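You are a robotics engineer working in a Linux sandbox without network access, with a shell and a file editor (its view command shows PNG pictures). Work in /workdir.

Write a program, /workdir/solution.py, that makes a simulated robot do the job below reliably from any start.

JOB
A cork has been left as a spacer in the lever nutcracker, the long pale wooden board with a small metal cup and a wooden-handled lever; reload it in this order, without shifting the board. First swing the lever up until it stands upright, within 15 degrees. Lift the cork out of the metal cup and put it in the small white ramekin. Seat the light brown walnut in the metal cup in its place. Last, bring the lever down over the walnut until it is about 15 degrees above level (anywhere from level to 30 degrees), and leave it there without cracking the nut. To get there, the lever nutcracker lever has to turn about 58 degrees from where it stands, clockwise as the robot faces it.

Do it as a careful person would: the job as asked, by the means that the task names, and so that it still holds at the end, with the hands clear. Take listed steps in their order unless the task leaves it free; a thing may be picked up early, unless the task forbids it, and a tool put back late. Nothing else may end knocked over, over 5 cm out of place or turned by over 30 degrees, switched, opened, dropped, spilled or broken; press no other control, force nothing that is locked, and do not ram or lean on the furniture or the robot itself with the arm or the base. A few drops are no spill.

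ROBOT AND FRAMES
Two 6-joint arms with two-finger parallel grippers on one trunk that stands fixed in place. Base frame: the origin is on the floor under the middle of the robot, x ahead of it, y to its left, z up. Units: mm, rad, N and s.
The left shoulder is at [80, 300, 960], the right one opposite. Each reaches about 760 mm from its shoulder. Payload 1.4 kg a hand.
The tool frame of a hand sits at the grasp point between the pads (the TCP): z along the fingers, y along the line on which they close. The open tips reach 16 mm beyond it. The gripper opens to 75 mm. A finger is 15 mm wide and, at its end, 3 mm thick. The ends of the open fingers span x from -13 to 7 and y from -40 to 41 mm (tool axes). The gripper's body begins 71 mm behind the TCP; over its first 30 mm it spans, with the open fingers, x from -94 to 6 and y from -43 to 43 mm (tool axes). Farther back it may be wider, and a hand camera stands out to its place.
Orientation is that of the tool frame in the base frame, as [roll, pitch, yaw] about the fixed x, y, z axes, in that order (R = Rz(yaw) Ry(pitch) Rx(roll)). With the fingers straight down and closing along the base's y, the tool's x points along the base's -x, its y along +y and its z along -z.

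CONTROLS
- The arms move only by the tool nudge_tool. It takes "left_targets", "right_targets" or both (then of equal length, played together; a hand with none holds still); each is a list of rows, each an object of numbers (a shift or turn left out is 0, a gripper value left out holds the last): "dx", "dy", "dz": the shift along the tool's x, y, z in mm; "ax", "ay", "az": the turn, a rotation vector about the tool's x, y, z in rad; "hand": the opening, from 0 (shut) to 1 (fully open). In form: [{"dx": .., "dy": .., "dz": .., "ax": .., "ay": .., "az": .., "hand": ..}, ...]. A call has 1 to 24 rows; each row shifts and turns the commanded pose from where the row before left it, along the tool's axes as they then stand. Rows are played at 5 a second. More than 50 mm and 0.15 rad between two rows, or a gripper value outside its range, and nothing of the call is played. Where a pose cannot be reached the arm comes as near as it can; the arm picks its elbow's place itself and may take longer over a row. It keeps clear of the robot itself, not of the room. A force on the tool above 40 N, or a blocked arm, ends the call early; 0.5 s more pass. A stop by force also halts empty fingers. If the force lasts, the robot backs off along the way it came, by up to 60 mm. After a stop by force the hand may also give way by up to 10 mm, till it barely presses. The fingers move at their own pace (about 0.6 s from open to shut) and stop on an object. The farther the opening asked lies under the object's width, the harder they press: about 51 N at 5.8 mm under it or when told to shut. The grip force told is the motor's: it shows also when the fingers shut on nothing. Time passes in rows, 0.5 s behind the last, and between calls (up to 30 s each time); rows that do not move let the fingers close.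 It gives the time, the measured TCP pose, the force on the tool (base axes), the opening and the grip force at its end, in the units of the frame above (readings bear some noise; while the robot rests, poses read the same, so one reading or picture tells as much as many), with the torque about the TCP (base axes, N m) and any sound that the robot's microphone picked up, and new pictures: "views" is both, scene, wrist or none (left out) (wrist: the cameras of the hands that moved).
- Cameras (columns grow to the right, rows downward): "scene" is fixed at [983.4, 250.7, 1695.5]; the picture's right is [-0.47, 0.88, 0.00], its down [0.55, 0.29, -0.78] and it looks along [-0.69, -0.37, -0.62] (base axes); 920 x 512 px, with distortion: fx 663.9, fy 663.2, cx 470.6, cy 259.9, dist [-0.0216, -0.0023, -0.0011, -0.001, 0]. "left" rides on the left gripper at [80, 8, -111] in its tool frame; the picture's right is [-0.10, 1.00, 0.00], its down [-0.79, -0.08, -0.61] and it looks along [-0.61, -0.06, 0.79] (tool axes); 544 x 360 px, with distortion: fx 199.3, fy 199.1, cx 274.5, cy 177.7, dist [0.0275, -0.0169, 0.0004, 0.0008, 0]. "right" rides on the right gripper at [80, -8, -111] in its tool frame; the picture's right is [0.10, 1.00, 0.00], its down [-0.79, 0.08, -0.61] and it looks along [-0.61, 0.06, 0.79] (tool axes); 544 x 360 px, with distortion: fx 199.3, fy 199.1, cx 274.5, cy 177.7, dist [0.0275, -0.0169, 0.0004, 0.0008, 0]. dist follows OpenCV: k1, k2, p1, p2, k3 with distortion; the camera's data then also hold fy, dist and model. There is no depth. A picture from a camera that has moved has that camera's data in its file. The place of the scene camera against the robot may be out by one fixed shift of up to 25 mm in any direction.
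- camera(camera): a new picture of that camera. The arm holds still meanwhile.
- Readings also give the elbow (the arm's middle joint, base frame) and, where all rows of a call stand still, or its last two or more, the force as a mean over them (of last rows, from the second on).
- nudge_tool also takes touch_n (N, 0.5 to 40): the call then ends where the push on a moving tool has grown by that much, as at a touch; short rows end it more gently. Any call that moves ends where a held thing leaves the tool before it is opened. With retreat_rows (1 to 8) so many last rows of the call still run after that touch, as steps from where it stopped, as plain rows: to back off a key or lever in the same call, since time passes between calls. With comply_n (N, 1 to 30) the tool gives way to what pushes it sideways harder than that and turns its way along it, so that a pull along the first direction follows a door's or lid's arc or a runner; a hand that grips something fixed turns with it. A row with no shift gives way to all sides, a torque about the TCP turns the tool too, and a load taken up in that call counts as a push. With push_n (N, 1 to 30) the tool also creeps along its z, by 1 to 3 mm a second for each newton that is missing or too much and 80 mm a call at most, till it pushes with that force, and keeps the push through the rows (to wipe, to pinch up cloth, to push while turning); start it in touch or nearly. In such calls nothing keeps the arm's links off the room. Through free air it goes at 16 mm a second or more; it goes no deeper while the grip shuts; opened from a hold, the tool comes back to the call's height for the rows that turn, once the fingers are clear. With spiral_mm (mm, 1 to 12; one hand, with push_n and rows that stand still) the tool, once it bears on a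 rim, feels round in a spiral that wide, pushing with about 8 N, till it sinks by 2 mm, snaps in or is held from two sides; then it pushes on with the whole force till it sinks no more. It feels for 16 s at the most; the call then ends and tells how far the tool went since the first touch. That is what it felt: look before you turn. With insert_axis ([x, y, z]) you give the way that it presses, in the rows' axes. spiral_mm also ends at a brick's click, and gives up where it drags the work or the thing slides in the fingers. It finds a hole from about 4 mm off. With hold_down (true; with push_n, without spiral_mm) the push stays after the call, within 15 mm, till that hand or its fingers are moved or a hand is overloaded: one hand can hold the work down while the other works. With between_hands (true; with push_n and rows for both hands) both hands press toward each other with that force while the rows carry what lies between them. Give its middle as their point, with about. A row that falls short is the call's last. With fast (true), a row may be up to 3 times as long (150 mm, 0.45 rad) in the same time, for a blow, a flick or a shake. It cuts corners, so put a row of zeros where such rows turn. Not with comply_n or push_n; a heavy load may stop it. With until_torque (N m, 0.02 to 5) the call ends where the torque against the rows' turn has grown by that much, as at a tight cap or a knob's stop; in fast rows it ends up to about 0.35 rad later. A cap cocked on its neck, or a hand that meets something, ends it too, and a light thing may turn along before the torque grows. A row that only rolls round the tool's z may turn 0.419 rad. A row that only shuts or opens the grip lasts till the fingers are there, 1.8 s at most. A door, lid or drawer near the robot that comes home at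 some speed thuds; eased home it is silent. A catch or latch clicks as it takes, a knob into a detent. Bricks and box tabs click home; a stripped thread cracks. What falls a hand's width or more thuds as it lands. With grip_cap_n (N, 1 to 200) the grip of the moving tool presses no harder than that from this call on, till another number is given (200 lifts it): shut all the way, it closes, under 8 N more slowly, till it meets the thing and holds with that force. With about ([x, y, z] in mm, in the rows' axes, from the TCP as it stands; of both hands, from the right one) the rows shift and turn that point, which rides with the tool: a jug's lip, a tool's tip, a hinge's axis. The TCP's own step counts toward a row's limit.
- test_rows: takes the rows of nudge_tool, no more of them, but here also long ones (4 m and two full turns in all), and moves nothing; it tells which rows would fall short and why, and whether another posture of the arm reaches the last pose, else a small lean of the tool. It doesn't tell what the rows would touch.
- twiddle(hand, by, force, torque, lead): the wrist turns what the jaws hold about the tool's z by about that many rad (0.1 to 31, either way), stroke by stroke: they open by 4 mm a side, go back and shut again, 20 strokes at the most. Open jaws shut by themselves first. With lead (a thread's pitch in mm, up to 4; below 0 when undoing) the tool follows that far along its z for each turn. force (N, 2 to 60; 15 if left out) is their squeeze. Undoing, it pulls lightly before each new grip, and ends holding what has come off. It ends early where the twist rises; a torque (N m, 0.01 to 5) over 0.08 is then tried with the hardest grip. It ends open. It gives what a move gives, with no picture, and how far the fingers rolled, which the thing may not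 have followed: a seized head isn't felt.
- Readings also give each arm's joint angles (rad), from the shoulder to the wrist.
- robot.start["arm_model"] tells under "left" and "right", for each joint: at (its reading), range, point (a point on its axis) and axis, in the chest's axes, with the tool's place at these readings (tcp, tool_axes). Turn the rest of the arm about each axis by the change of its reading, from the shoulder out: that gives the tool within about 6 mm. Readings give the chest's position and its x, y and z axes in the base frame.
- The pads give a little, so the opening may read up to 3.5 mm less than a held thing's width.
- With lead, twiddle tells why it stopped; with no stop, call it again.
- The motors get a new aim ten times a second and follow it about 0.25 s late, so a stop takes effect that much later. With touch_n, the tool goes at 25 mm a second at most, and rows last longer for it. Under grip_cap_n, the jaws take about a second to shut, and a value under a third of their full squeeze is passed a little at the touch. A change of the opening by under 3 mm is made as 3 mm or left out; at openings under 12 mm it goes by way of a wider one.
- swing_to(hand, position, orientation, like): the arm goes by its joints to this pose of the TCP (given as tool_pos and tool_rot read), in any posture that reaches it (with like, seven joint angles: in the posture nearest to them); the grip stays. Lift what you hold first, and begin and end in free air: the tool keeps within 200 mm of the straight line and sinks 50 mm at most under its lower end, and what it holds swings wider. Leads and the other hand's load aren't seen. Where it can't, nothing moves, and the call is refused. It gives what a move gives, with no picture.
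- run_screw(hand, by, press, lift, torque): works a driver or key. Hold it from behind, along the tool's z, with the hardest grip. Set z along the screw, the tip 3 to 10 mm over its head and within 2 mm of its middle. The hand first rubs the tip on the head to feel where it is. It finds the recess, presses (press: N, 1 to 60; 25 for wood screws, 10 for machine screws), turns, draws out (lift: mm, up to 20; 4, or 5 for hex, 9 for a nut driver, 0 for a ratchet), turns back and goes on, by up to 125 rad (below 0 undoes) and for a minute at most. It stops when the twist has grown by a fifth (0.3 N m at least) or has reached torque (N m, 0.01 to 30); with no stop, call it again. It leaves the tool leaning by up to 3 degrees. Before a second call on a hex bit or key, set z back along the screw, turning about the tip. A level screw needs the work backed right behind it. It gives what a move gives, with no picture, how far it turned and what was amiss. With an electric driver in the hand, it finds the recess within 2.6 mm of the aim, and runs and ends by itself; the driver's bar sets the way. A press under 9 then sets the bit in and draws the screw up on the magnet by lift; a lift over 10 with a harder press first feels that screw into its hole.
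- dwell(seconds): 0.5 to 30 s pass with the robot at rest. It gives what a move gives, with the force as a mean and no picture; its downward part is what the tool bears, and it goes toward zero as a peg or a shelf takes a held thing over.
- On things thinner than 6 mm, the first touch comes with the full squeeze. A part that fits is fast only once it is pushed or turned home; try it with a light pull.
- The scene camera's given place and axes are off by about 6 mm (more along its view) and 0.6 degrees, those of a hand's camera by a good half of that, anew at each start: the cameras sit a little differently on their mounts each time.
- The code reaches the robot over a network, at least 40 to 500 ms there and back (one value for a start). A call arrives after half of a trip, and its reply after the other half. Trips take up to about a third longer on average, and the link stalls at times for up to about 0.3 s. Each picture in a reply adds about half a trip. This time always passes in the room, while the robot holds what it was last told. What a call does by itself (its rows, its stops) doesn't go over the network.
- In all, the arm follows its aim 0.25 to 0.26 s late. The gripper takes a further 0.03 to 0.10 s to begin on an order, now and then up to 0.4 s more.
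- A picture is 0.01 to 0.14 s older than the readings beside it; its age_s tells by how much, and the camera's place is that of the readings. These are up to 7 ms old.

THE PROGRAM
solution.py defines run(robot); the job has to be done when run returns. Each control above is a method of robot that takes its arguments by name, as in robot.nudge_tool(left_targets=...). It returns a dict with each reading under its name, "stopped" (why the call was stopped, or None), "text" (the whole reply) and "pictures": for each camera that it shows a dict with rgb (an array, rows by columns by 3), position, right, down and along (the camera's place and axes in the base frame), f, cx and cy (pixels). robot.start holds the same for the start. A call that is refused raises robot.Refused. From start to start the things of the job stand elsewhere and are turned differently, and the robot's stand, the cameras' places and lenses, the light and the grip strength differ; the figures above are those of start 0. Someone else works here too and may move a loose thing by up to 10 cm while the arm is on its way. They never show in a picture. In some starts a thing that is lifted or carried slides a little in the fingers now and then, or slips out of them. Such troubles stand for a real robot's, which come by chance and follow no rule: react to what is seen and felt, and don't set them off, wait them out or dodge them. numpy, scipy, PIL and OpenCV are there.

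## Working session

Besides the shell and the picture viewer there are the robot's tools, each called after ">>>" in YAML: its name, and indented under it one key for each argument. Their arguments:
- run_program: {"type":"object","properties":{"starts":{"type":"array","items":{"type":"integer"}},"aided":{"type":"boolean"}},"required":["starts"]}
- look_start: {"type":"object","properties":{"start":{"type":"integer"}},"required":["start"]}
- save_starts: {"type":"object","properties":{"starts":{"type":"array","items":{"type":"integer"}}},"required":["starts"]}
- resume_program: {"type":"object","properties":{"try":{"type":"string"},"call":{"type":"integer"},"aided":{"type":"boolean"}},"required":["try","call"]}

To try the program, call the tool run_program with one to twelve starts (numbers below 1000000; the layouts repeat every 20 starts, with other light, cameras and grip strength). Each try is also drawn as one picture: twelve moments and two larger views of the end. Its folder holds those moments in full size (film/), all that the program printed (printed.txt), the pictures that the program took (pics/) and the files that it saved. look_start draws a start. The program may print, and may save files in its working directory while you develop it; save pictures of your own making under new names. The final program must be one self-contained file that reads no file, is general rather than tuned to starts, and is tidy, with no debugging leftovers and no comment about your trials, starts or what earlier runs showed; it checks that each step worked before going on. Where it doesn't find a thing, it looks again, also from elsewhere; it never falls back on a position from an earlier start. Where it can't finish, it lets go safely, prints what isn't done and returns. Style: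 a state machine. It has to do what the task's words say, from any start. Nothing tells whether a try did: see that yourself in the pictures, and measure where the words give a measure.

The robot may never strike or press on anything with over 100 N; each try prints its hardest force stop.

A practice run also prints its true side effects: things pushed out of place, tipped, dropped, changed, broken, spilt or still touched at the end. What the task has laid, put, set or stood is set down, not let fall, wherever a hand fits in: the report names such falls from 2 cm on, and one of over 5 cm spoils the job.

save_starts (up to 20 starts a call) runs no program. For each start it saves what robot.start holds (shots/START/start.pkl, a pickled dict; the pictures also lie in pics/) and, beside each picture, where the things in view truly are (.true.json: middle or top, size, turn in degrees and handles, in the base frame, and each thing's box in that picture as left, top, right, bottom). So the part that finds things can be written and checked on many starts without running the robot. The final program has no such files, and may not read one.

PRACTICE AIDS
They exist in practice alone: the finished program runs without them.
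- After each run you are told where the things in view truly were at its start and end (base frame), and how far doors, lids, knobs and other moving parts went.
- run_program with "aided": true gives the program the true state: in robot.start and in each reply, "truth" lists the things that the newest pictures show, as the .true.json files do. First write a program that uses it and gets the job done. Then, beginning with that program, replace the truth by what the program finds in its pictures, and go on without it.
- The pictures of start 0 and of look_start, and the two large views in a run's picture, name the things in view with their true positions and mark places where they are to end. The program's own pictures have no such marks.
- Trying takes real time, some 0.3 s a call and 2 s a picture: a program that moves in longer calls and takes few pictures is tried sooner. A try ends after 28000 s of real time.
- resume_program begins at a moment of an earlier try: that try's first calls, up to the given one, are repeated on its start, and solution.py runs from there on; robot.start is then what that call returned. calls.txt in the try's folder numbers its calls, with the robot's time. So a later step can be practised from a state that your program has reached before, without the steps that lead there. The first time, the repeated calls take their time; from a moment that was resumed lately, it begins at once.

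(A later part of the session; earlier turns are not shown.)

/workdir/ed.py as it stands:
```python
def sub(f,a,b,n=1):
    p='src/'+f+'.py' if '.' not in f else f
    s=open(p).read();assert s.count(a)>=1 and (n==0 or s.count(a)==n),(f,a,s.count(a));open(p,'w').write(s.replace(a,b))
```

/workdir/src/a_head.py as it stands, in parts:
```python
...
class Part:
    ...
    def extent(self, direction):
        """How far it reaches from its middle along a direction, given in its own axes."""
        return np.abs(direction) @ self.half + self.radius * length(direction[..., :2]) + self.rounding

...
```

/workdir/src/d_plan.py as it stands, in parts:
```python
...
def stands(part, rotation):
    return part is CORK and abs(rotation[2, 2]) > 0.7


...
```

```bash
cd /workdir && ls runs | tr '\n' ' '; echo; for d in runs/01[2-9]_*; do [ -f $d/log.txt ] && echo "$d $(grep correction $d/log.txt | tail -1)"; done; grep -n "WALNUT\b" src/c_vision.py src/a_head.py; cat build.py
```

```text
002_start0 003_start0 004_start0 005_start7 006_start2 007_start2 008_start1 008_start17 008_start7 009_start10 009_start13 009_start14 009_start15 009_start16 009_start17 009_start19 009_start3 009_start6 009_start8 010_start2 011_start0 011_start13 011_start17 011_start7 012_start1 012_start11 012_start17 012_start3 012_start6 012_start8 013_start10 013_start12 013_start4 013_start6 013_start8 013_start9 014_start28 014_start34 014_start35 014_start36 014_start38 014_start39 015_start100 015_start101 015_start102 015_start103 015_start104 015_start106 015_start107 015_start109 016_start35 016_start39 016_start41 016_start43 017_start200 017_start221 017_start242 017_start263 017_start284 018_start1006 018_start10195 018_start11216 018_start12237 018_start2027 018_start3048 018_start4069 018_start5090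 018_start6111 018_start7132 018_start8153 018_start9174 019_start42 019_start46 019_start50 019_start54 019_start57 019_start58 020_start108028 020_start119026 020_start20018 020_start31019 020_start42020 020_start53021 020_start64022 020_start75023 020_start86024 020_start97037 021_start230007 021_start341009 021_start452010 021_start563011 021_start674012 021_start785013 021_start896014 021_start907015 021_start998016 022_start998016 023_start998016 024_start998016 025_start998016 026_start998016 027_start998016 028_start998016 
runs/012_start1 [242] correction [-1.1 -2.2  2. ] [-4.3  0.4  9.1] [ 0.1 -0.8 -0.5]
runs/012_start11 [267] correction [-2.3  0.   2.7] [-2.  -0.7 10.5] [ 0.3 -0.8 -0.5]
runs/012_start17 [386] correction [-1.9 -0.1  4.2] [-1.9  0.6 11.6] [ 0.6 -0.7 -0.4]
runs/012_start3 [216] correction [-1.1 -0.8  1.3] [-2.8 -0.3  8.7] [ 0.3 -0.8 -0.5]
runs/012_start6 [287] correction [ 1.6 -0.4 -0.2] [-2.4  1.3  6. ] [ 0.3 -0.8 -0.5]
runs/012_start8 [295] correction [-0.   0.   0.5] [ 3.1 -0.  20.5] [-0.  0.  1.]
runs/013_start10 [235] correction [-0.5 -2.7  0.4] [-4.7 -0.2  7.5] [ 0.3 -0.8 -0.5]
runs/013_start12 [228] correction [-0.9 -1.9  5. ] [-3.9  1.8 11.8] [ 0.3 -0.8 -0.5]
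runs/013_start4 [260] correction [ 1.2 -1.7  0.5] [-3.7  1.3  6.8] [ 0.3 -0.8 -0.5]
runs/013_start6 [252] correction [ 1.8 -3.   0. ] [-5.   1.5  6.1] [ 0.3 -0.8 -0.5]
runs/013_start8 [441] correction [-1.1  0.9  2.4] [-1.1  0.3  9.7] [ 0.3 -0.8 -0.5]
runs/013_start9 [230] correction [1.2 6.6 1. ] [4.7 0.5 7.8] [ 0.1 -0.8 -0.5]
runs/014_start28 [702] correction [-0.7 -1.   0.6] [-2.9 -0.6  8. ] [ 0.3 -0.8 -0.5]
runs/014_start34 [252] correction [0.4 2.7 2.7] [0.7 1.8 9.3] [ 0.3 -0.8 -0.5]
runs/014_start35 
runs/014_start36 [344] correction [ 2.1  2.2 -1.3] [0.5 0.9 5.1] [ 0.1 -0.9 -0.5]
runs/014_start38 [260] correction [-0.7  0.5  2.5] [-1.5  0.7  9.6] [ 0.3 -0.9 -0.4]
runs/014_start39 [389] correction [-0.4  1.6  1.9] [-0.6  0.3  9.2] [ 0.2 -0.9 -0.5]
runs/015_start100 
runs/015_start101 
runs/015_start102 
runs/015_start103 
runs/015_start104 
runs/015_start106 
runs/015_start107 
runs/015_start109 
runs/016_start35 [390] correction [-2.4 -1.1  1.3] [-2.8 -1.3  9.6] [ 0.3 -0.8 -0.6]
runs/016_start39 [439] correction [-0.2  0.7  3.2] [-1.6  1.  10.2] [ 0.2 -0.9 -0.5]
runs/016_start41 [397] correction [-1.3  4.1  1.7] [ 1.8 -0.7  9.6] [ 0.1 -0.8 -0.5]
runs/016_start43 [393] correction [-1.8  2.2  3.5] [-0.2 -0.5 11.2] [ 0.2 -0.9 -0.5]
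runs/017_start200 [265] correction [0.2 1.9 1.4] [-0.1  1.   8.2] [ 0.3 -0.8 -0.5]
runs/017_start221 [244] correction [-1.   2.5  3. ] [ 0.3  0.4 10.4] [ 0.1 -0.9 -0.5]
runs/017_start242 [296] correction [-2.6  1.7  4.2] [-0.3 -0.  12. ] [ 0.3 -0.9 -0.4]
runs/017_start263 [249] correction [-0.3  2.1  0. ] [ 0.1 -0.2  7.3] [ 0.3 -0.8 -0.5]
runs/017_start284 [262] correction [ 1.3 -0.5  0.2] [-2.5  1.3  6.7] [ 0.3 -0.8 -0.5]
runs/018_start1006 [231] correction [0.3 0.8 4.3] [-1.6  1.8 11.1] [ 0.2 -0.9 -0.5]
runs/018_start10195 [236] correction [-2.  -2.3  0.2] [-4.1 -1.5  8.5] [ 0.3 -0.8 -0.5]
runs/018_start11216 [261] correction [ 0.5 -0.8  0.4] [-2.7  0.9  7.2] [ 0.1 -0.9 -0.5]
runs/018_start12237 [286] correction [-2.2 -0.2  3.6] [-1.7  0.1 11.3] [ 0.6 -0.7 -0.3]
runs/018_start2027 [273] correction [-0.1 -1.9  3.8] [-3.9  1.9 10.5] [ 0.3 -0.8 -0.5]
runs/018_start3048 [244] correction [-0.8  2.6  3.9] [ 0.6  1.3 10.9] [ 0.3 -0.8 -0.5]
runs/018_start4069 [238] correction [-2.3  2.9  5.3] [ 0.8  1.8 13.6] [-0.   0.1 -1. ]
runs/018_start5090 [257] correction [ 0.  -0.8  0.1] [-2.8  0.1  7.2] [ 0.3 -0.8 -0.5]
runs/018_start6111 [261] correction [-0.2  1.2  0.6] [-0.9  0.1  7.9] [ 0.2 -0.9 -0.5]
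runs/018_start7132 [257] correction [ 0.4 -0.2  2.1] [-2.2  1.4  8.7] [ 0.3 -0.8 -0.5]
runs/018_start8153 [245] correction [ 0.9 -0.8 -0.4] [-2.8  0.8  6.4] [ 0.2 -0.9 -0.5]
runs/018_start9174 [226] correction [1.7 1.2 0.5] [-0.8  1.8  6.7] [ 0.3 -0.8 -0.5]
runs/019_start42 [411] correction [-3.8  2.5  3.9] [ 0.5 -1.3 12.4] [ 0.3 -0.8 -0.5]
runs/019_start46 [417] correction [-1.   0.1  0.5] [-1.9 -0.5  8.1] [ 0.3 -0.8 -0.5]
runs/019_start50 [408] correction [0.5 1.1 1.6] [-0.9  1.3  8.3] [ 0.3 -0.8 -0.5]
runs/019_start54 [384] correction [-0.4 -3.9 -2.2] [-5.9 -1.4  5.5] [ 0.3 -0.8 -0.5]
runs/019_start57 [423] correction [-3.8  3.   4.2] [ 1.6  0.6 12.3] [ 0.6 -0.7 -0.4]
runs/019_start58 [422] correction [-0.3  0.   2.7] [-2.   1.1  9.6] [ 0.3 -0.9 -0.5]
src/a_head.py:156:WALNUT = Part("walnut", "brown", np.eye(4), np.zeros(3), 1.2, 14.6)
import sys,re
src=''.join(open(f'src/{f}.py').read() for f in('a_head','b_arm','c_vision','c2_find','d_plan','e_states'))
mode=sys.argv[1]
if mode=='final': src=''.join(l for l in src.splitlines(True) if not re.match(r'\s*TRACE\d?\(',l))
else: src+=open('dev.py').read()+f"DEV_PICS = {mode=='pics'}\n"+''.join(open(f).read() for f in sys.argv[2:])
open('solution.py','w').write(src);compile(src,'s','exec')
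```

```bash
cd /workdir && cat src/a_head.py src/c_vision.py
```

```text
"""Reload the lever nutcracker: lever up, cork into the ramekin, walnut into the cup, lever down.

The state machine (Job) goes PREPARE, SURVEY, RAISE_LEVER, then PICK and PUT for the cork and for the
walnut, LOWER_LEVER, and SURVEY as a last check. A step that fails leads to RECOVER and a new SURVEY;
too many of them lead to GIVE_UP. Things and hands are located by fitting simple solids to the pictures.

Lengths are in mm, forces in N, angles in rad unless they are said to be in degrees. Poses are 4x4
matrices. The nutcracker's frame lies on the counter under the hinge: x across the board, y along it.
"""
import enum
import functools
import itertools
from dataclasses import dataclass, replace

import cv2
import numpy as np
from scipy.spatial.distance import cdist
from scipy.spatial.transform import Rotation

X, Y, Z = np.eye(3)


class Setback(Exception):
    """A step did not work out; the state machine lets go, looks again and retries."""


# ---------------------------------------------------------------- geometry

def pose_of(rotation, position):
    rotation, position = np.asarray(rotation), np.asarray(position)
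    pose = np.zeros(np.broadcast_shapes(rotation.shape[:-2], position.shape[:-1]) + (4, 4))
    pose[..., :3, :3], pose[..., :3, 3], pose[..., 3, 3] = rotation, position, 1
    return pose


def turn(vector):
    return Rotation.from_rotvec(vector).as_matrix()


def turn_vector(rotation):
    return Rotation.from_matrix(rotation).as_rotvec()


def to_outer(pose, points):
    return np.asarray(points) @ pose[:3, :3].T + pose[:3, 3]


def to_inner(pose, points):
    return (np.asarray(points) - pose[:3, 3]) @ pose[:3, :3]


def shifted(pose, shift):
    return pose_of(pose[..., :3, :3], pose[..., :3, 3] + shift)


def length(vectors):
    return np.linalg.norm(vectors, axis=-1)


def unit(vectors):
    return vectors / np.maximum(length(vectors), 1e-12)[..., None]


def attitude(heading, tilt, lean=0.0):
    """Tool axes with the fingers tilted from straight down toward a heading (all in degrees)."""
    heading, tilt, lean = np.radians([heading, tilt, lean])
    return turn(heading * Z) @ turn(lean * X) @ turn(-tilt * Y) @ np.diag([-1.0, 1.0, -1.0])


def attitudes(headings, tilts, leans=(0,)):
    return np.array([attitude(*angles) for angles in itertools.product(headings, tilts, leans)])


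def placed(x, y, z):
    return pose_of(np.eye(3), [x, y, z])


def grid(first, second):
    return np.array(list(itertools.product(first, second)), float)


# ---------------------------------------------------------------- the things of the job

@dataclass(eq=False)
class Part:
    """A convex solid: a box, swept by a disc across its z and then by a ball."""
    name: str
    finish: str
    pose: np.ndarray
    half: np.ndarray
    radius: float = 0.0
    rounding: float = 0.0

    def distance(self, points):
        beyond = np.abs(to_inner(self.pose, points)) - self.half
        section = np.stack([length(np.maximum(beyond[..., :2], 0)) - self.radius, beyond[..., 2]], -1)
        return length(np.maximum(section, 0)) + np.minimum(section.max(-1), 0) - self.rounding

    def extent(self, direction):
        """How far it reaches from its middle along a direction, given in its own axes."""
        return np.abs(direction) @ self.half + self.radius * length(direction[..., :2]) + self.rounding

    def outline(self, eye, count):
        """Points spread over the silhouette as it is seen from eye, and their outward normals."""
        eye = to_inner(self.pose, eye)
        bounds = self.half + self.radius * (X + Y)
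        sight = unit(np.clip(eye, -bounds, bounds) - eye)
        across = unit(np.cross(sight, np.eye(3)[np.abs(sight).argmin()]))
        angles = np.linspace(0, 2 * np.pi, 73)[:, None] + 0.01
        normals = sideways = np.cos(angles) * across + np.sin(angles) * np.cross(sight, across)
        for _ in range(4):
            rays = (self.half * np.sign(normals) + self.radius * unit(normals * [1, 1, 0])
                    + self.rounding * normals - eye)
            normals = unit(sideways - ((sideways * rays).sum(1) / (rays @ sight))[:, None] * sight)
        way = np.r_[0, np.cumsum(length(np.diff(unit(rays), axis=0)) + 1e-9)]
        marks = (np.arange(count) + [[0.4], [0.6]]) / count * way[-1]
        nearness = np.interp(marks, way, 1 / length(rays))[..., None]
        before, after = np.stack([np.interp(marks, way, column) for column in unit(rays).T], -1) / nearness
        return to_outer(self.pose, eye + (before + after) / 2), unit(np.cross(after, before)) @ self.pose[:3, :3].T


@dataclass(eq=False)
class Body:
    """Parts that move together. Its place is given in its parent's frame, or else in the base frame."""
    parts: list
    place: np.ndarray
    parent: "Body" = None

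    @property
    def pose(self):
        return self.parent.pose @ self.place if self.parent else self.place

    def solids(self):
        return [replace(part, pose=self.pose @ part.pose) for part in self.parts]


def rounded_box(name, finish, pose, half, rounding):
    return Part(name, finish, pose, np.array(half) - rounding, 0.0, rounding)


def cylinder(name, finish, pose, radius, height):
    return Part(name, finish, pose, (height / 2 - 1) * Z, radius - 1, 1.0)


def ball(name, finish, pose, radius):
    return Part(name, finish, pose, np.zeros(3), 0.0, radius)


BOARD = rounded_box("board", "wood", placed(0, 118.5, 12.8), [45.3, 147, 9.5], 7)
FITTINGS = [rounded_box("near cheek", "metal", placed(-15, 1.5, 44), [4.8, 14.5, 24.5], 2),
            rounded_box("far cheek", "metal", placed(15, 1.5, 44), [4.8, 14.5, 24.5], 2),
            cylinder("cup", "metal", placed(0, 38, 26.2), 20.2, 5.6)]
BAR = rounded_box("bar", "metal", placed(0, 76, 0), [8, 81, 5.3], 1)
HANDLE = cylinder("handle", "wood", pose_of(turn(np.pi / 2 * X), 210 * Y), 11.2, 106)
CORK = cylinder("cork", "speckled", np.eye(4), 10.3, 40)
WALNUT = Part("walnut", "brown", np.eye(4), np.zeros(3), 1.2, 14.6)
RAMEKIN = cylinder("ramekin", "china", np.eye(4), 41.1, 46)

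# The height at which the search for the board begins; the pictures then correct it.
USUAL_COUNTER_HEIGHT = 910.0

BOARD_TOP = 22.0
CUP_FLOOR = np.array([0, 38, 25.0])
PIVOT = np.array([0, 0, 60.0])
RAMEKIN_WALL, RAMEKIN_FLOOR = 5.0, 4.0


def lever_frame(angle):
    """The lever in the nutcracker's frame: y along it, z the way in which it rises."""
    return pose_of(turn(np.multiply.outer(angle, X)), PIVOT)


# ---------------------------------------------------------------- seeing

def camera_pose(picture):
    return pose_of(np.column_stack([picture["right"], picture["down"], picture["along"]]), picture["position"])


class View:
    """A picture, taken by a camera that is mounted on a body."""
    play = (15, 15, 15, 0.012, 0.012, 0.012)

    def __init__(self, picture, carrier, mount):
        self.carrier, self.mount = carrier, mount
        self.focal = np.array([picture["f"], picture.get("fy", picture["f"])])
        self.centre = np.array([picture["cx"], picture["cy"]])
        self.distortion = picture.get("dist", np.zeros(5))
        rgb = cv2.GaussianBlur(np.asarray(picture["rgb"], np.float32), (0, 0), 0.6)
        usual = rgb[(rgb.min(-1) > 40) & (rgb.max(-1) < 240)]
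        self.rgb = rgb / np.median(usual / usual.mean(1, keepdims=True), 0)
        cornerness = cv2.cornerMinEigenVal(np.log(rgb.mean(-1) + 25), 3)
        self.speckle = np.clip(20 * np.sqrt(np.abs(cornerness)) - 0.4, 0, 1)

    @property
    def pose(self):
        return self.carrier.pose @ self.mount

    @property
    def eye(self):
        return self.pose[:3, 3]

    def pixels(self, points):
        local = to_inner(self.pose, points)
        x, y = np.moveaxis(local[..., :2] / np.maximum(local[..., 2:], 1), -1, 0)
        k1, k2, p1, p2, k3 = self.distortion
        square = np.minimum(x * x + y * y, 3)
        gain = 1 + square * (k1 + square * (k2 + square * k3)) + 2 * np.clip(p1 * y + p2 * x, -0.1, 0.1)
        return np.stack([x * gain + p2 * square, y * gain + p1 * square], -1) * self.focal + self.centre

    def sample(self, image, points, outside):
        pixels = self.pixels(points).astype(np.float32).reshape(-1, points.shape[-2], 2)
        values = cv2.remap(image, pixels, None, cv2.INTER_LINEAR, borderValue=(outside,) * 3)
        return values.reshape(points.shape[:-1] + image.shape[2:])

    def colours(self, points):
        """Red, green and blue at points of space; not a number where they are not to be seen."""
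        return self.sample(self.rgb, points, np.nan)

    def hide_hand(self, arm):
        """Blank out an arm's fingers and its gripper's body."""
        blocks = [list(itertools.product((-94, 6), (-47, 47), (-61, -120)))]
        for side in (-1, 1):
            finger = [(x, side * (arm.opening / 2 + y), z) for z, back, thickness in FINGER
                      for x in (back, FINGER_FRONT) for y in (0, 1.25 * thickness)]
            blocks += [finger[first:first + 8] for first in range(0, len(finger) - 4, 4)]
        mask = np.zeros(self.rgb.shape[:2], np.uint8)
        for corners in to_outer(arm.pose, blocks):
            if to_inner(self.pose, corners)[:, 2].min() > 20:
                cv2.fillConvexPoly(mask, cv2.convexHull(np.round(self.pixels(corners)).astype(np.int32)), 1)
        self.rgb[cv2.dilate(mask, np.ones((5, 5), np.uint8)) > 0] = np.nan


class HandView(View):
    """A picture from a hand's camera, with the posture in which it was taken."""
    play = (6, 6, 6, 0.035, 0.035, 0.035)

    def __init__(self, picture, arm, mount):
        super().__init__(picture, Body([], arm.pose), mount)
        self.arm, self.joints = arm, arm.joints


def saturation(colours):
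    red, green, blue = np.moveaxis(colours, -1, 0)
    top = np.maximum(np.maximum(red, green), blue)
    return (top - np.minimum(np.minimum(red, green), blue)) / (top + 20)


def is_dark(colours):
    """Whether there is too little light to tell the colour."""
    return colours.max(-1) < 35


def edge_strength(finish, inside, outside):
    """How well a step between two colours fits the edge of a thing with this finish."""
    red, green, blue = np.moveaxis(np.nan_to_num(np.sqrt(inside + 30) - np.sqrt(outside + 30)), -1, 0)
    light, warmth = np.abs(red + green + blue) / 3, red - blue
    if finish == "wood":
        glaring = inside.min(-1) > 215
        return np.where(glaring, np.maximum(warmth, 0.15 * (red + green + blue)),
                        (warmth + 0.15 * light) * (inside[..., 0] > 0.97 * inside[..., 1]))
    if finish in ("brown", "speckled"):
        brownish = inside[..., 0] > np.maximum(inside[..., 1], 1.15 * inside[..., 2])
        bleached = (inside[..., 0] > 225) & (finish == "speckled")
        return (np.abs(warmth) + 0.4 * light) * (brownish | bleached | is_dark(inside))
    if finish == "china":
        return (0.8 * light + np.abs(warmth)) * (saturation(inside) < 0.2)
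    return 0.4 * light + 0.5 * np.abs(warmth)


def contrast(view, finish, points, normals, reach):
    """Up to 1: how much more the colour changes across an outline than along it, within reach of it.

    With a speckled thing, the speckles inside the outline count as much.
    """
    tangents = np.cross(normals, unit(points - view.eye))
    across, along = (edge_strength(finish, view.colours(points - reach * way), view.colours(points + reach * way))
                     for way in (normals, tangents))
    scores = np.tanh((across - np.abs(along)) / 0.8)
    if finish == "speckled":
        scores = scores / 2 + sum(view.sample(view.speckle, points - depth * normals, 0) for depth in (3, 7)) / 4
    return scores.mean(-1)


FINGERTIPS = np.array([[7.0, -39.0, 12.0], [7.0, 39.0, 12.0]])


def true_mount(views):
    """The camera's pose on the hand, shifted so that it sees the open fingers' tips where they are.

    The brightest of several pictures leaves only the fingers dark; each ends in the tip of a wedge.
    """
    mount = views[0].mount
    patch = (grid(np.arange(22, -28, -0.4), np.arange(-15, 15, 0.25)) @ [Z, Y]).reshape(125, 120, 3)
    rays = []
    for tip in FINGERTIPS:
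        light = np.max([view.colours(to_outer(view.carrier.pose, tip + patch)).mean(-1) for view in views], 0)
        dark = (light < 0.5 * (light.min() + np.median(light[:60]))).astype(np.uint8)
        dark = cv2.morphologyEx(dark, cv2.MORPH_OPEN, cv2.getStructuringElement(cv2.MORPH_ELLIPSE, (5, 5)))
        labels = cv2.connectedComponents(dark)[1]
        wedge = patch[labels == labels[-1, light[-1].argmin()]]
        rays.append(unit(tip + wedge[:12].mean(0) - mount[:3, 3]))
    across = np.array([np.eye(3) - np.outer(ray, ray) for ray in rays])
    return pose_of(mount[:3, :3], np.linalg.solve(across.sum(0), np.einsum("nij,nj->i", across, FINGERTIPS)))


GRAZING = 0.25


def open_outlines(view, bodies, others=()):
    """For each part of the bodies: its body, the part, and what neither they nor others cover of its outline."""
    parts = [(body, part) for body in dict.fromkeys([*bodies, *others]) for part in body.solids()]
    outlines = [part.outline(view.eye, 120 if part.name == BOARD.name else 40) for _, part in parts]
    for (body, part), (points, normals) in zip(parts, outlines):
        rays = points - view.eye
        seen = np.isfinite(view.colours(points)[:, 0]) & (body in bodies)
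        if part.name == BOARD.name:
            # At a grazing angle its top mirrors the room, so that its far edges do not show.
            seen &= (unit(rays)[:, 2] < -GRAZING) | (normals[:, 2] < 0.5)
        for (_, other), (_, other_normals) in zip(parts, outlines):
            behind = seen & ((unit(rays) @ other_normals.T).max(1) < 0.005)
            if other is not part and behind.any():
                nearer = points[behind] - np.geomspace(0.02, 0.9, 60)[:, None, None] * rays[behind]
                seen[behind] = other.distance(nearer).min(0) > 2
        if seen.any():
            yield body, part, points[seen], normals[seen]


def edge_profiles(view, part, points, normals, offsets):
    """Edge strength at offsets (in pixels) along each normal."""
    pixel = length(points - view.eye)[:, None, None] / view.focal[0] * normals[:, None]
    spots = points[:, None] + offsets[:, None] * pixel
    return np.maximum(edge_strength(part.finish, view.colours(spots - pixel), view.colours(spots + pixel)), 0)


def motion_gains(body, points, normals):
    """How far points move along their normals for each shift and turn of a body, in its own axes."""
    local, directions = to_inner(body.pose, points), normals @ body.pose[:3, :3]
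    return np.hstack([directions, np.cross(local, directions)])


def fit(views, bodies, plays, coarsest=10.0, others=()):
    """Move bodies and cameras until the outlines lie on the pictures' edges, from coarse to fine.

    plays gives, for each body that may move, how unsure its three shifts and three turns are.
    """
    movers = list(plays)
    starts = [body.place for body in movers]
    spread = np.concatenate([plays[body] for body in movers])
    state = np.zeros(len(spread))
    for blur in [*np.geomspace(coarsest, 1, int(np.log(coarsest) / 0.35) + 2), 1.0]:
        offsets = np.arange(-3 * blur - 2, 3 * blur + 2.1, 0.5)
        profiles, gains = [], []
        for view in views:
            for body, part, points, normals in open_outlines(view, bodies, others):
                signs = [(mover in (body, body.parent)) - (mover is view.carrier) for mover in movers]
                gain = np.hstack([sign * motion_gains(mover, points, normals) for sign, mover in zip(signs, movers)])
                gains.append(gain * spread * view.focal[0] / length(points - view.eye)[:, None])
                profiles.append(edge_profiles(view, part, points, normals, offsets) ** 2)
        if not profiles:
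            return
        profiles, gains = np.vstack(profiles), np.vstack(gains)
        profiles /= profiles.sum(1, keepdims=True) + 2
        step = np.zeros(len(state))
        for _ in range(12):
            belief = profiles * np.exp(-0.5 * ((offsets - (gains @ step)[:, None]) / blur) ** 2)
            total = belief.sum(1) + 1e-9
            weighted = gains.T * total / (total + 0.15) / (2 * blur ** 2)
            step = np.linalg.solve(weighted @ gains + np.eye(len(state)), weighted @ (belief @ offsets / total) - state)
        state += step
        for body, start, motion in zip(movers, starts, (state * spread).reshape(-1, 6)):
            body.place = start @ pose_of(turn(motion[3:]), motion[:3])
```

```bash
cd /workdir && cat runs/021_start230007/printed.txt; ls runs/021_start230007/pics | grep png | tr '\n' ' '; cat dev.py; cat lg lgs
```

```text
PICK: the cork is not where it was
PICK: the cork is not where it was
000_left.png 000_right.png 000_scene.png 009_left.png 009_right.png 012_left.png 012_right.png 016_left.png 016_right.png 020_left.png 020_right.png 020_scene.png 023_left.png 023_right.png 028_left.png 036_left.png 040_right.png 058_left.png 060_left.png 063_left.png 065_left.png 068_left.png 075_left.png 081_left.png 089_left.png 093_left.png 093_right.png 093_scene.png 096_left.png 096_right.png 100_left.png 103_right.png 109_left.png 117_left.png 121_left.png 121_right.png 121_scene.png 124_left.png 124_right.png 128_left.png 131_right.png 136_left.png 139_left.png 154_left.png 159_left.png 180_left.png 185_right.png 192_right.png 204_right.png 208_right.png 219_right.png 224_left.png 231_left.png 235_right.png 252_left.png 254_left.png 256_left.png 259_left.png 261_left.png 263_left.png 269_left.png 273_left.png 273_right.png 273_scene.png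 276_left.png 276_right.png 

import pickle as _pk, time as _time, traceback as _tb
np.set_printoptions(suppress=True, precision=1, linewidth=220)
_D = dict(n=0, T={}, job=None, log=None)
def _fmt(x):
    return f"{x:.2f}" if isinstance(x, (float, np.floating)) else str(x)
def TRACE(*a):
    if _D['log']: print(f"[{_D['job'].rig.reading['t']:.0f}]", *map(_fmt, a), file=_D['log'], flush=True)
def TRACE2(*a):
    TRACE("    ..", *a)
_N = {'cork': 'bottle cork', 'walnut': 'walnut', 'ramekin': 'ramekin'}
def _tr():
    T = _D['T']
    return ' '.join(f"{n}={T[m]['centre']}/{T[m].get('tilt')}" for n, m in _N.items() if m in T and n != 'ramekin')
def TRACE3(tag, arm, goal):
    if DEV_PICS:
        v, = _D['job'].rig.look([arm]); _save(v, [], tag)
    TRACE(tag, arm.side, arm.pose[:3, 3] - goal[:3, 3], 'pinch', to_outer(arm.pose, PINCH), 'w', arm.opening, arm.rig.reading[arm.side + '_contact_force'], _tr())
def _save(v, bodies, tag=''):
    im = cv2.cvtColor(v.raw, cv2.COLOR_RGB2BGR)
    for b, p, P, N in open_outlines(v, bodies):
        for u in v.pixels(P): cv2.circle(im, tuple(int(x) for x in np.round(u)), 0, (255, 0, 255) if p.finish != 'metal' else (0, 255, 0), -1)
    _D['n'] += 1; name = f"{_D['n']:02d} t{_D['job'].rig.reading['t']:.0f} {getattr(getattr(v,'arm',None),'side','scene')} {tag}"
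    im = cv2.resize(im, (544, 360)) if im.shape[1] != 544 else im[::-1, ::-1].copy()
    cv2.putText(im, name, (5, 15), 0, .5, (0, 0, 255)); cv2.imwrite(f"o{_D['n']:02d}.png", im)
def TRACE4(views, world, arm):
    for v in views: _save(v, world.bodies() + ([arm.load] if arm and arm.load else []) + [Body(world.clutter, np.eye(4))])
    T = _D['T']; o = []
    if 'lever nutcracker lever' in T:
        L = T['lever nutcracker lever']; o += ['ERR pivot', to_outer(world.cracker.pose, PIVOT) - L['pivot'], 'lever', np.degrees(world.angle) + L['now']]
        for p, b in world.things.items():
            if _N[p.name] in T: o += [p.name, b.pose[:3, 3] - T[_N[p.name]]['centre']]
        if arm and arm.load: o += ['load', arm.load.pose[:3, 3] - T[_N[arm.load.parts[0].name]]['centre']]
    else:
        o += ['pivot', to_outer(world.cracker.pose, PIVOT), 'lever', np.degrees(world.angle)]
        for p, b in world.things.items(): o += [p.name, b.pose[:3, 3]]
    if not arm: o += ['yaw', np.degrees(turn_vector(world.cracker.pose[:3, :3])[2]), 'clutter', *[f"{c.pose[:3, 3]}r{c.rounding:.0f}" for c in world.clutter], *[np.degrees(a.offsets) for a in _D['job'].rig.arms]]
    TRACE(f"  o{_D['n']:02d}", *o)
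def TRACE5(aim, f, ang, arm):
    L = _D['T'].get('lever nutcracker lever', {})
    TRACE2('lever aim', aim, 'f', f, 'read', ang, 'true', L.get('now'), L.get('pivot'), _D['T'].get('lever nutcracker', {}).get('yaw'), arm.rig.reading['right_contact_force'])
def TRACE6(v, board):
    if DEV_PICS: _save(v, [board], 'track')
_vi = View.__init__
def _vinit(s, picture, *a):
    _vi(s, picture, *a); s.raw = np.array(picture['rgb'], np.uint8)
View.__init__ = _vinit
_nu = Rig.nudge
def _nudge(s, **kw):
    r = _nu(s, **kw); _D['T'].update({t['name']: t for t in r.get('truth', [])}); _D['calls'] = _D.get('calls', 0) + 1
    extra = [l for l in r['text'].split('\n') if not l.startswith(('t:', 'left_', 'right_', 'chest', 'left joints', 'right joints'))]
    if extra: TRACE('REPLY', _D['calls'], extra)
    if r.get('pictures'):
        with open('data.pkl', 'ab') as f: _pk.dump((_D['calls'], dict(r), dict(_D['T']), {a.side: (a.pose, a.mount) for a in s.arms}), f)
    return r
Rig.nudge = _nudge
_fo = Arm.follow
def _follow(s, path, pace):
    import sys
    try: _fo(s, path, pace)
    finally:
        with open('joints.pkl', 'ab') as f: _pk.dump((_D.get('calls'), s.rig.reading['t'], s.side, sys._getframe(1).f_code.co_name, s.command, s.joints, sys._getframe(1).f_locals.get('wanted'), s.pose, sys._getframe(1).f_locals.get('goal')), f)
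Arm.follow = _follow
_sf = Arm.set_fingers
def _set_fingers(s, *a):
    _sf(s, *a)
    with open('joints.pkl', 'ab') as f: _pk.dump((_D.get('calls'), s.rig.reading['t'], s.side, 'fingers', s.command, s.joints, None, s.pose, None), f)
Arm.set_fingers = _set_fingers
def run(robot):
    _D['log'] = open('log.txt', 'w'); _D['job'] = job = Job(robot); t0 = _time.time()
    _D['T'].update({t['name']: t for t in robot.start.get('truth', [])})
    try: job.run()
    except Exception: TRACE(_tb.format_exc()); raise
    finally: TRACE('real', _time.time() - t0, 'cpu', _time.process_time(), 'calls', _D.get('calls'))
#!/bin/bash
cat $(ls -d /workdir/runs/*_start$1 | tail -1)/log.txt
#!/bin/bash
./lg $1 | grep -v ' \.\. ' | grep -v '\] spot' | cut -c1-${2:-170}
```

```bash
cd /workdir && python -c "
import cv2,numpy as np
d='runs/021_start230007/pics/'
ims=[cv2.resize(cv2.imread(d+n+'.png')[30:250,150:400][::-1,::-1],None,fx=2.1,fy=2.1,interpolation=cv2.INTER_CUBIC) for n in ['081_left','089_left','109_left','117_left','136_left','139_left']]
cv2.imwrite('v/z.png',np.vstack([np.hstack(ims[:3]),np.hstack(ims[3:])]))
"
```

```text
(no output)
```

View /workdir/v/z.png

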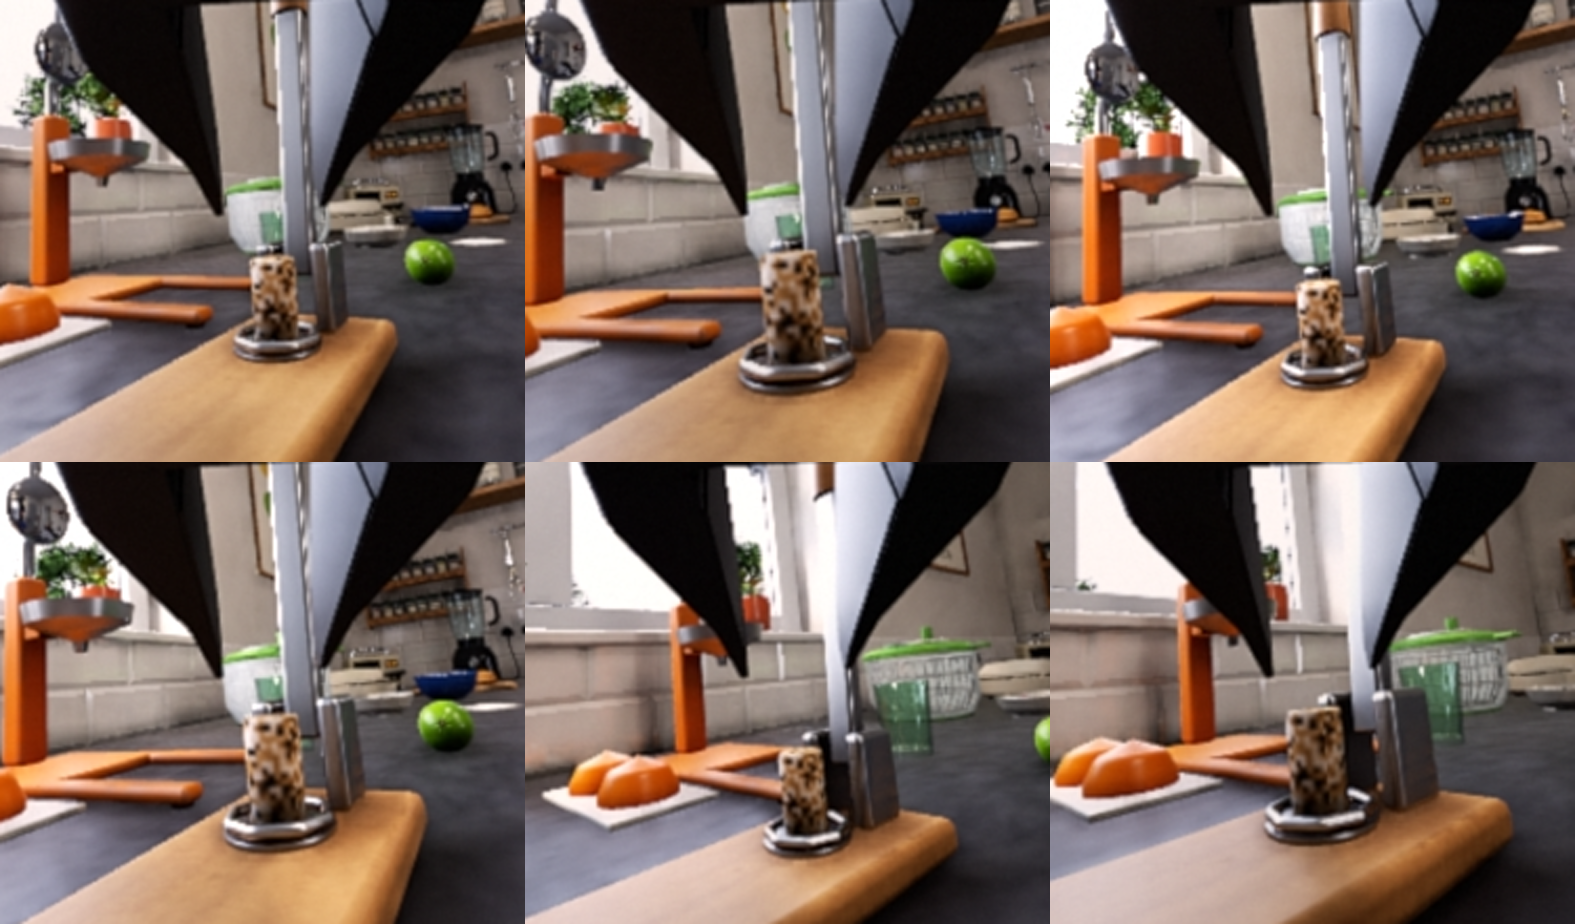

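```bash
cd /workdir && cp -r src src_v6 && python - <<'EOF'
from ed import sub
sub('d_plan', '''    height = 34 if stands(part, pose) else 20 if site == "ramekin" else max(part.extent(X), 13.5)
''', '''    height = STANDING_PINCH_HEIGHT if stands(part, pose) else PINCH_HEIGHTS[site]
''')
sub('d_plan', '''PINCH = np.array([-2.0, 0.0, 7.0])
''', '''PINCH = np.array([-2.0, 0.0, 7.0])
# How high over its surface a lying thing is pinched, and a cork that stands on end.
PINCH_HEIGHTS = {"counter": 12.5, "board": 12.5, "cup": 16.0, "ramekin": 20.0}
STANDING_PINCH_HEIGHT = 34.0
''')
EOF
python build.py dev
```

```text
(no output)
```

>>> run_program:
  starts: [230007,998016]
  aided: true

```text
start 230007: the program ran to its end; ended at 371 s after 211 calls; force stops 0; side effects: none; picture: runs/029_start230007/film.png
truly, at the start (base frame, mm): lever nutcracker lever middle [560.0, -62.0, 1046.0], turned to -30.0 degrees (shut -95.0, open 6.0); bottle cork middle [560.0, -156.0, 955.0], turned 90.0 degrees; ramekin middle [548.0, 149.0, 933.0], turned 61.0 degrees; walnut middle [422.0, -182.0, 924.0], turned 63.0 degrees; nutcracker cup top [560.0, -156.0, 935.0], turned -180.0 degrees; lime middle [520.0, -448.0, 933.0], turned 90.0 degrees; top baking drawer middle [587.0, 450.0, 781.0], slid to 0.0 (shut 0.0, open 430.0); lever nutcracker middle [560.0, -76.0, 945.0], turned -180.0 degrees; bench cloth middle [498.0, 622.0, 911.0], its own corners [[607.0, 529.0, 911.0], [592.0, 726.0, 911.0], [394.0, 712.0, 911.0], [409.0, 515.0, 911.0]], 100% lying open; kitchen scale tare button middle [684.0, 395.0, 929.0], slid to -0.0 (shut 0.0, open 2.0); third baking drawer middle [586.0, 450.0, 636.0], slid to 0.0 (shut 0.0, open 430.0); medium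 mixing bowl middle [552.0, -327.0, 557.0], turned -94.0 degrees; juice glass middle [690.0, -458.0, 953.0], turned 90.0 degrees; bowl cupboard right door middle [390.0, -499.0, 511.0], turned to 0.0 degrees (shut 0.0, open 95.0); bowl cupboard left door middle [390.0, -101.0, 511.0], turned to 0.0 degrees (shut 0.0, open 95.0)
truly, at the end (base frame, mm): lever nutcracker lever middle [560.0, -48.0, 1013.0], turned to -16.6 degrees (shut -95.0, open 6.0); bottle cork middle [547.0, 149.0, 934.0], turned 111.0 degrees; ramekin middle [548.0, 149.0, 933.0], turned 61.0 degrees; walnut middle [563.0, -156.0, 948.0], turned 135.0 degrees; nutcracker cup top [560.0, -156.0, 935.0], turned -180.0 degrees; lever nutcracker middle [560.0, -76.0, 945.0], turned -180.0 degrees; lime middle [520.0, -448.0, 933.0], turned 90.0 degrees; hand coffee mill crank middle [801.0, 160.0, 1108.0], turned to -0.0 degrees (shut 0.0, open 360.0); kitchen scale tare button middle [684.0, 395.0, 929.0], slid to -0.0 (shut 0.0, open 2.0)
truly, parts that move: lever nutcracker lever turns from -95 (shut) to 6 (open) degrees: -30 at the start, -94.9 to -16.6 on the way, -16.6 at the end; top baking drawer slides from 0 (shut) to 430 (open) mm: 0 at the start, 0 to 0 on the way, 0 at the end; kitchen scale tare button slides from 0 (shut) to 2 (open) mm: -0 at the start, -0 to -0 on the way, -0 at the end; third baking drawer slides from 0 (shut) to 430 (open) mm: 0 at the start, 0 to 0 on the way, 0 at the end; bowl cupboard right door turns from 0 (shut) to 95 (open) degrees: 0 at the start, 0 to 0 on the way, 0 at the end; bowl cupboard left door turns from 0 (shut) to 95 (open) degrees: 0 at the start, 0 to 0 on the way, 0 at the end; hand coffee mill crank turns from 0 (shut) to 360 (open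) degrees: -0 at the start, -0 to -0 on the way, -0 at the end; lever orange press lever turns from -80 (shut) to 16 (open) degrees: -80 at the start, -80 to -80 on the way, -80 at the end

start 998016: the program ran to its end; ended at 366 s after 204 calls; force stops 0; side effects: none; picture: runs/029_start998016/film.png
truly, at the start (base frame, mm): lever nutcracker lever middle [560.0, 86.0, 1046.0], turned to -30.0 degrees (shut -95.0, open 6.0); bottle cork middle [560.0, -8.0, 955.0], turned 90.0 degrees; ramekin middle [550.0, 307.0, 933.0], turned -15.0 degrees; walnut middle [449.0, -19.0, 924.0], turned 25.0 degrees; nutcracker cup top [560.0, -8.0, 935.0], turned 180.0 degrees; lime middle [520.0, -300.0, 933.0], turned 90.0 degrees; top baking drawer middle [587.0, 450.0, 781.0], slid to 0.0 (shut 0.0, open 430.0); lever nutcracker middle [560.0, 72.0, 945.0], turned 180.0 degrees; bench cloth middle [498.0, 622.0, 911.0], its own corners [[607.0, 529.0, 911.0], [592.0, 726.0, 911.0], [394.0, 712.0, 911.0], [409.0, 515.0, 911.0]], 100% lying open; juice glass middle [690.0, -310.0, 953.0], turned 90.0 degrees; kitchen scale tare button middle [684.0, 395.0, 929.0], slid to -0.0 (shut 0.0, open 2.0); third baking drawer middle [586.0, 450.0, 636.0], slid to 0.0 (shut 0.0, open 430.0); medium mixing bowl middle [552.0, -327.0, 557.0], turned -94.0 degrees; bowl cupboard right door middle [390.0, -499.0, 511.0], turned to 0.0 degrees (shut 0.0, open 95.0); bowl cupboard left door middle [390.0, -101.0, 511.0], turned to 0.0 degrees (shut 0.0, open 95.0)
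truly, at the end (base frame, mm): lever nutcracker lever middle [560.0, 100.0, 1014.0], turned to -17.0 degrees (shut -95.0, open 6.0); bottle cork middle [562.0, 307.0, 934.0], turned 159.0 degrees; ramekin middle [550.0, 307.0, 933.0], turned -15.0 degrees; walnut middle [561.0, -8.0, 948.0], turned 130.0 degrees; nutcracker cup top [560.0, -8.0, 935.0], turned -180.0 degrees; lime middle [520.0, -300.0, 933.0], turned 90.0 degrees; lever nutcracker middle [560.0, 72.0, 945.0], turned -180.0 degrees; juice glass middle [690.0, -310.0, 953.0], turned 90.0 degrees; hand coffee mill crank middle [801.0, 160.0, 1108.0], turned to -0.0 degrees (shut 0.0, open 360.0); kitchen scale tare button middle [684.0, 395.0, 929.0], slid to -0.0 (shut 0.0, open 2.0)
truly, parts that move: lever nutcracker lever turns from -95 (shut) to 6 (open) degrees: -30 at the start, -94.7 to -17 on the way, -17 at the end; top baking drawer slides from 0 (shut) to 430 (open) mm: 0 at the start, 0 to 0 on the way, 0 at the end; kitchen scale tare button slides from 0 (shut) to 2 (open) mm: -0 at the start, -0 to -0 on the way, -0 at the end; third baking drawer slides from 0 (shut) to 430 (open) mm: 0 at the start, 0 to 0 on the way, 0 at the end; bowl cupboard right door turns from 0 (shut) to 95 (open) degrees: 0 at the start, 0 to 0 on the way, 0 at the end; bowl cupboard left door turns from 0 (shut) to 95 (open) degrees: 0 at the start, 0 to 0 on the way, 0 at the end; hand coffee mill crank turns from 0 (shut) to 360 (open) degrees: -0 at the start, -0 to -0 on the way, -0 at the end
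```

```bash
cd /workdir && ./lg 230007 | sed -n '/PICK/,/LOWER_LEVER/p' | grep -v '\] spot' | cut -c1-170; echo; ./lg 998016 | sed -n '/pick walnut/,/LOWER_LEVER/p' | grep -v ' \.\. ' | cut -c1-170
```

```text
[124] ===== PICK
[124] pick cork [2.3 2.1] [ 8.7 -1.4] [ 0.7 -1. ]
[133] board left 0.96 57 [ 3.5 -1.5 -0.6] [-1.6  0.3  1.3] lever 91.42
[133]     .. cork cup [ 562.7 -163.8  958. ] 0.71
[133]     .. brown 0.98
[133] match cork [ 562.7 -163.8  958. ] 0.71
[133]   o09 ERR pivot [-3.4 -4.3  2.7] lever -1.39 cork [-3.5 -4.5  3. ] ramekin [-2.4 -5.   1.4] walnut [-2.6 -6.2  1.8]
[141] board left 0.94 47 [-0.9 -1.8  0.6] [ 0.1  0.3 -0. ] lever 93.17
[141]     .. cork cup [ 557.7 -160.3  957.6] 0.72
[141]     .. brown 1.00
[141] match cork [ 557.7 -160.3  957.6] 0.72
[141]   o10 ERR pivot [-3.4 -4.3  2.7] lever -1.39 cork [-3.3 -4.2  2.6] ramekin [-2.4 -5.   1.4] walnut [-2.6 -6.2  1.8]
[154] at left [-0.5 -1.  -0.5] pinch [ 557.2 -161.3  971. ] w 31.90 [-10.1, 10.4, -2.2] cork=[561.0, -156.0, 955.0]/0 walnut=[422.0, -182.0, 924.0]/22
[156] gripped left [ 1.1  0.5 -0.4] pinch [ 558.8 -159.8  971.1] w 20.80 [-4.7, 3.8, 0.6] cork=[562.0, -154.0, 955.0]/1 walnut=[422.0, -182.0, 924.0]/22
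[160] ===== PUT
[160] put 0.21 -8.37
[164] board left 0.98 106 [-2.9 -3.2  1.4] [0.2 0.6 0. ] lever 94.61
[164]     .. ramekin ramekin [541.1 145.2 936.1] 0.81
[164] match ramekin [541.1 145.2 936.1] 0.81
[164]   o11 ERR pivot [-3.4 -4.3  2.7] lever -1.39 ramekin [-6.9 -3.8  3.1] walnut [-2.6 -6.2  1.8] load [-5.  -4.5  1.7]
[173] board left 0.98 88 [-0.9  0.7  0.7] [-0.   0.  -0.1] lever 94.67
[173]     .. ramekin ramekin [540.9 145.3 936. ] 0.60
[173] match ramekin [540.9 145.3 936. ] 0.60
[173]   o12 ERR pivot [-3.4 -4.3  2.7] lever -1.39 ramekin [-7.2 -3.9  3. ] walnut [-2.6 -6.2  1.8] load [-6.  -3.8  2.2]
[173] correction [-0.   0.   1.1] [11.8 -0.6 14.1] [ 0.2 -0.   1. ]
[190] down left [-0.3  0.4 -1.6] pinch [549.5 143.9 951.7] w 20.80 [-0.9, -0.5, 0.9] cork=[553.0, 149.0, 936.0]/12 walnut=[422.0, -182.0, 924.0]/22
[192] released left [-1.1  0.2 -2.8] pinch [548.8 143.7 950.5] w 28.90 [3.2, -1.6, 0.9] cork=[547.0, 149.0, 934.0]/0 walnut=[422.0, -182.0, 924.0]/22
[206] board left 1.00 112 [-0.4 -2.1  2.3] [ 0.5  0.4 -0.1] lever 94.78
[206]     .. ramekin ramekin [542.8 144.8 935.7] 0.84
[206] match ramekin [542.8 144.8 935.7] 0.84
[206]   o13 ERR pivot [-3.4 -4.3  2.7] lever -1.39 ramekin [-5.1 -4.3  2.6] walnut [-2.6 -6.2  1.8]
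[206] mouth 0.75 255.82 16.76
[206] ===== PICK
[206] pick walnut [13.8 15. ] [-2.8 12.5] [ 8.2 15.2]
[214] board right 0.76 40 [-3.  -2.9 -1.6] [-0.2  0.   0.4] lever 93.21
[214]     .. walnut counter [ 416.6 -189.3  927.1] 0.90
[214]     .. brown 1.00
[214] match walnut [ 416.6 -189.3  927.1] 0.90
[214]   o14 ERR pivot [-3.4 -4.3  2.7] lever -1.39 ramekin [-5.1 -4.3  2.6] walnut [-5.4 -7.4  2.9] cork [-4.1 -4.3  2.7]
[217] board right 0.67 34 [-0.8  0.7 -0.7] [ 0.1 -0.   0.1] lever 93.21
[217]     .. walnut counter [ 416.  -188.4  927. ] 0.90
[217]     .. brown 1.00
[217] match walnut [ 416.  -188.4  927. ] 0.90
[217]   o15 ERR pivot [-3.4 -4.3  2.7] lever -1.39 ramekin [-5.1 -4.3  2.6] walnut [-6.  -6.   2.8] cork [-4.1 -4.3  2.7]
[229] at right [ 1.3 -0.1  0.3] pinch [ 417.3 -188.1  926.6] w 51.90 [2.3, 0.7, 1.3] cork=[547.0, 149.0, 934.0]/0 walnut=[422.0, -182.0, 924.0]/22
[231] gripped right [1.1 0.  0.2] pinch [ 417.1 -188.   926.5] w 30.10 [-0.4, 0.6, -0.3] cork=[547.0, 149.0, 934.0]/0 walnut=[421.0, -180.0, 924.0]/23
[235] ===== PUT
[235] put 12.16 -9.99
[240] board right 0.89 67 [-2.2 -0.7 -4.2] [-0.6 -0.8 -0.8] lever 94.46
[240]   o16 ERR pivot [-3.4 -4.3  2.7] lever -1.39 ramekin [-5.1 -4.3  2.6] cork [-4.1 -4.3  2.7] load [-1.7 -6.3  3.5]
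[249] board right 0.98 57 [-0.   1.6 -1.4] [-0.3  0.  -0. ] lever 94.54
[249]   o17 ERR pivot [-3.4 -4.3  2.7] lever -1.39 ramekin [-5.1 -4.3  2.6] cork [-4.1 -4.3  2.7] load [-2.4 -5.4  4.3]
[249] correction [ 2.6  1.1 -1.4] [-0.9  1.7  4.8] [ 0.3 -0.8 -0.5]
[262] down right [1.3 0.1 2. ] pinch [ 561.  -159.1  954.3] w 30.10 [0.7, 1.0, 0.4] cork=[547.0, 149.0, 934.0]/0 walnut=[560.0, -154.0, 951.0]/54
[263] released right [5.2 0.9 4.2] pinch [ 565.  -158.3  956.6] w 40.00 [1.0, 1.4, 1.4] cork=[547.0, 149.0, 934.0]/0 walnut=[563.0, -156.0, 948.0]/43
[270] board right 0.91 61 [ 0.6 -1.1  0.2] [ 0.1  0.  -0.2] lever 94.39
[270]     .. walnut cup [ 560.5 -161.2  952.3] 0.80
[270]     .. brown 1.00
[270] match walnut [ 560.5 -161.2  952.3] 0.80
[270]   o18 ERR pivot [-3.4 -4.3  2.7] lever -1.39 ramekin [-5.1 -4.3  2.6] cork [-4.1 -4.3  2.7] walnut [-2.4 -5.1  4.2]
[270] ===== LOWER_LEVER

[193] pick walnut [14.8 15. ] [7.2 5.3] [9.8 8. ]
[200] board left 0.99 73 [ 1.1 -0.3 -1.1] [-0.5 -0.2 -0.2] lever 94.95
[200] match walnut [443.9 -22.5 926.6] 0.89
[200]   o14 ERR pivot [-3.3 -2.2  2. ] lever 0.65 ramekin [-3.  -2.4  2.8] walnut [-5.1 -3.5  2.6] cork [-15.   -2.4   2. ]
[205] board left 0.96 62 [-0.2  0.5 -0.6] [-0.1  0.  -0. ] lever 94.95
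[205] match walnut [443.6 -21.5 926.5] 0.89
[205]   o15 ERR pivot [-3.3 -2.2  2. ] lever 0.65 ramekin [-3.  -2.4  2.8] walnut [-5.5 -2.4  2.5] cork [-15.   -2.4   2. ]
[215] at left [-0.9 -0.1 -0.2] pinch [442.6 -21.5 924.4] w 52.90 [-4.8, 4.1, -1.5] cork=[562.0, 307.0, 934.0]/0 walnut=[449.0, -19.0, 924.0]/22
[218] gripped left [ 0.6 -0.9 -0.4] pinch [444.1 -22.3 924.2] w 32.20 [1.7, -1.9, 1.2] cork=[562.0, 307.0, 934.0]/0 walnut=[450.0, -19.0, 924.0]/22
[221] ===== PUT
[221] put 6.97 -1.70
[230] board left 0.97 70 [-1.9 -0.7 -0.9] [-0.7 -0.6  0.3] lever 94.59
[230]   o16 ERR pivot [-3.3 -2.2  2. ] lever 0.65 ramekin [-3.  -2.4  2.8] cork [-15.   -2.4   2. ] load [-2.6 -4.2  6.3]
[239] board left 0.97 71 [0.8 1.6 0.2] [-0.1 -0.1 -0.1] lever 94.64
[239]   o17 ERR pivot [-3.3 -2.2  2. ] lever 0.65 ramekin [-3.  -2.4  2.8] cork [-15.   -2.4   2. ] load [-3.2 -4.   6. ]
[239] correction [ 2.2 -0.  -2.8] [-1.7  0.7  3.8] [ 0.2 -0.8 -0.5]
[258] down left [1.  0.5 3.3] pinch [559.9  -9.7 953.5] w 32.00 [8.7, -6.8, 5.1] cork=[562.0, 307.0, 934.0]/0 walnut=[561.0, -6.0, 950.0]/60
[260] released left [ 2.9 -0.4  6.6] pinch [561.8 -10.6 956.9] w 40.00 [-0.8, 1.2, -0.9] cork=[562.0, 307.0, 934.0]/0 walnut=[562.0, -9.0, 948.0]/43
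[272] board left 0.99 80 [ 0.9  1.1 -0.1] [-0.   0.1 -0.1] lever 94.61
[272] match walnut [559.7 -10.6 951.6] 0.82
[272]   o18 ERR pivot [-3.3 -2.2  2. ] lever 0.45 ramekin [-3.  -2.4  2.8] cork [-15.   -2.4   2. ] walnut [-1.3 -2.6  3.7]
[272] ===== LOWER_LEVER
```

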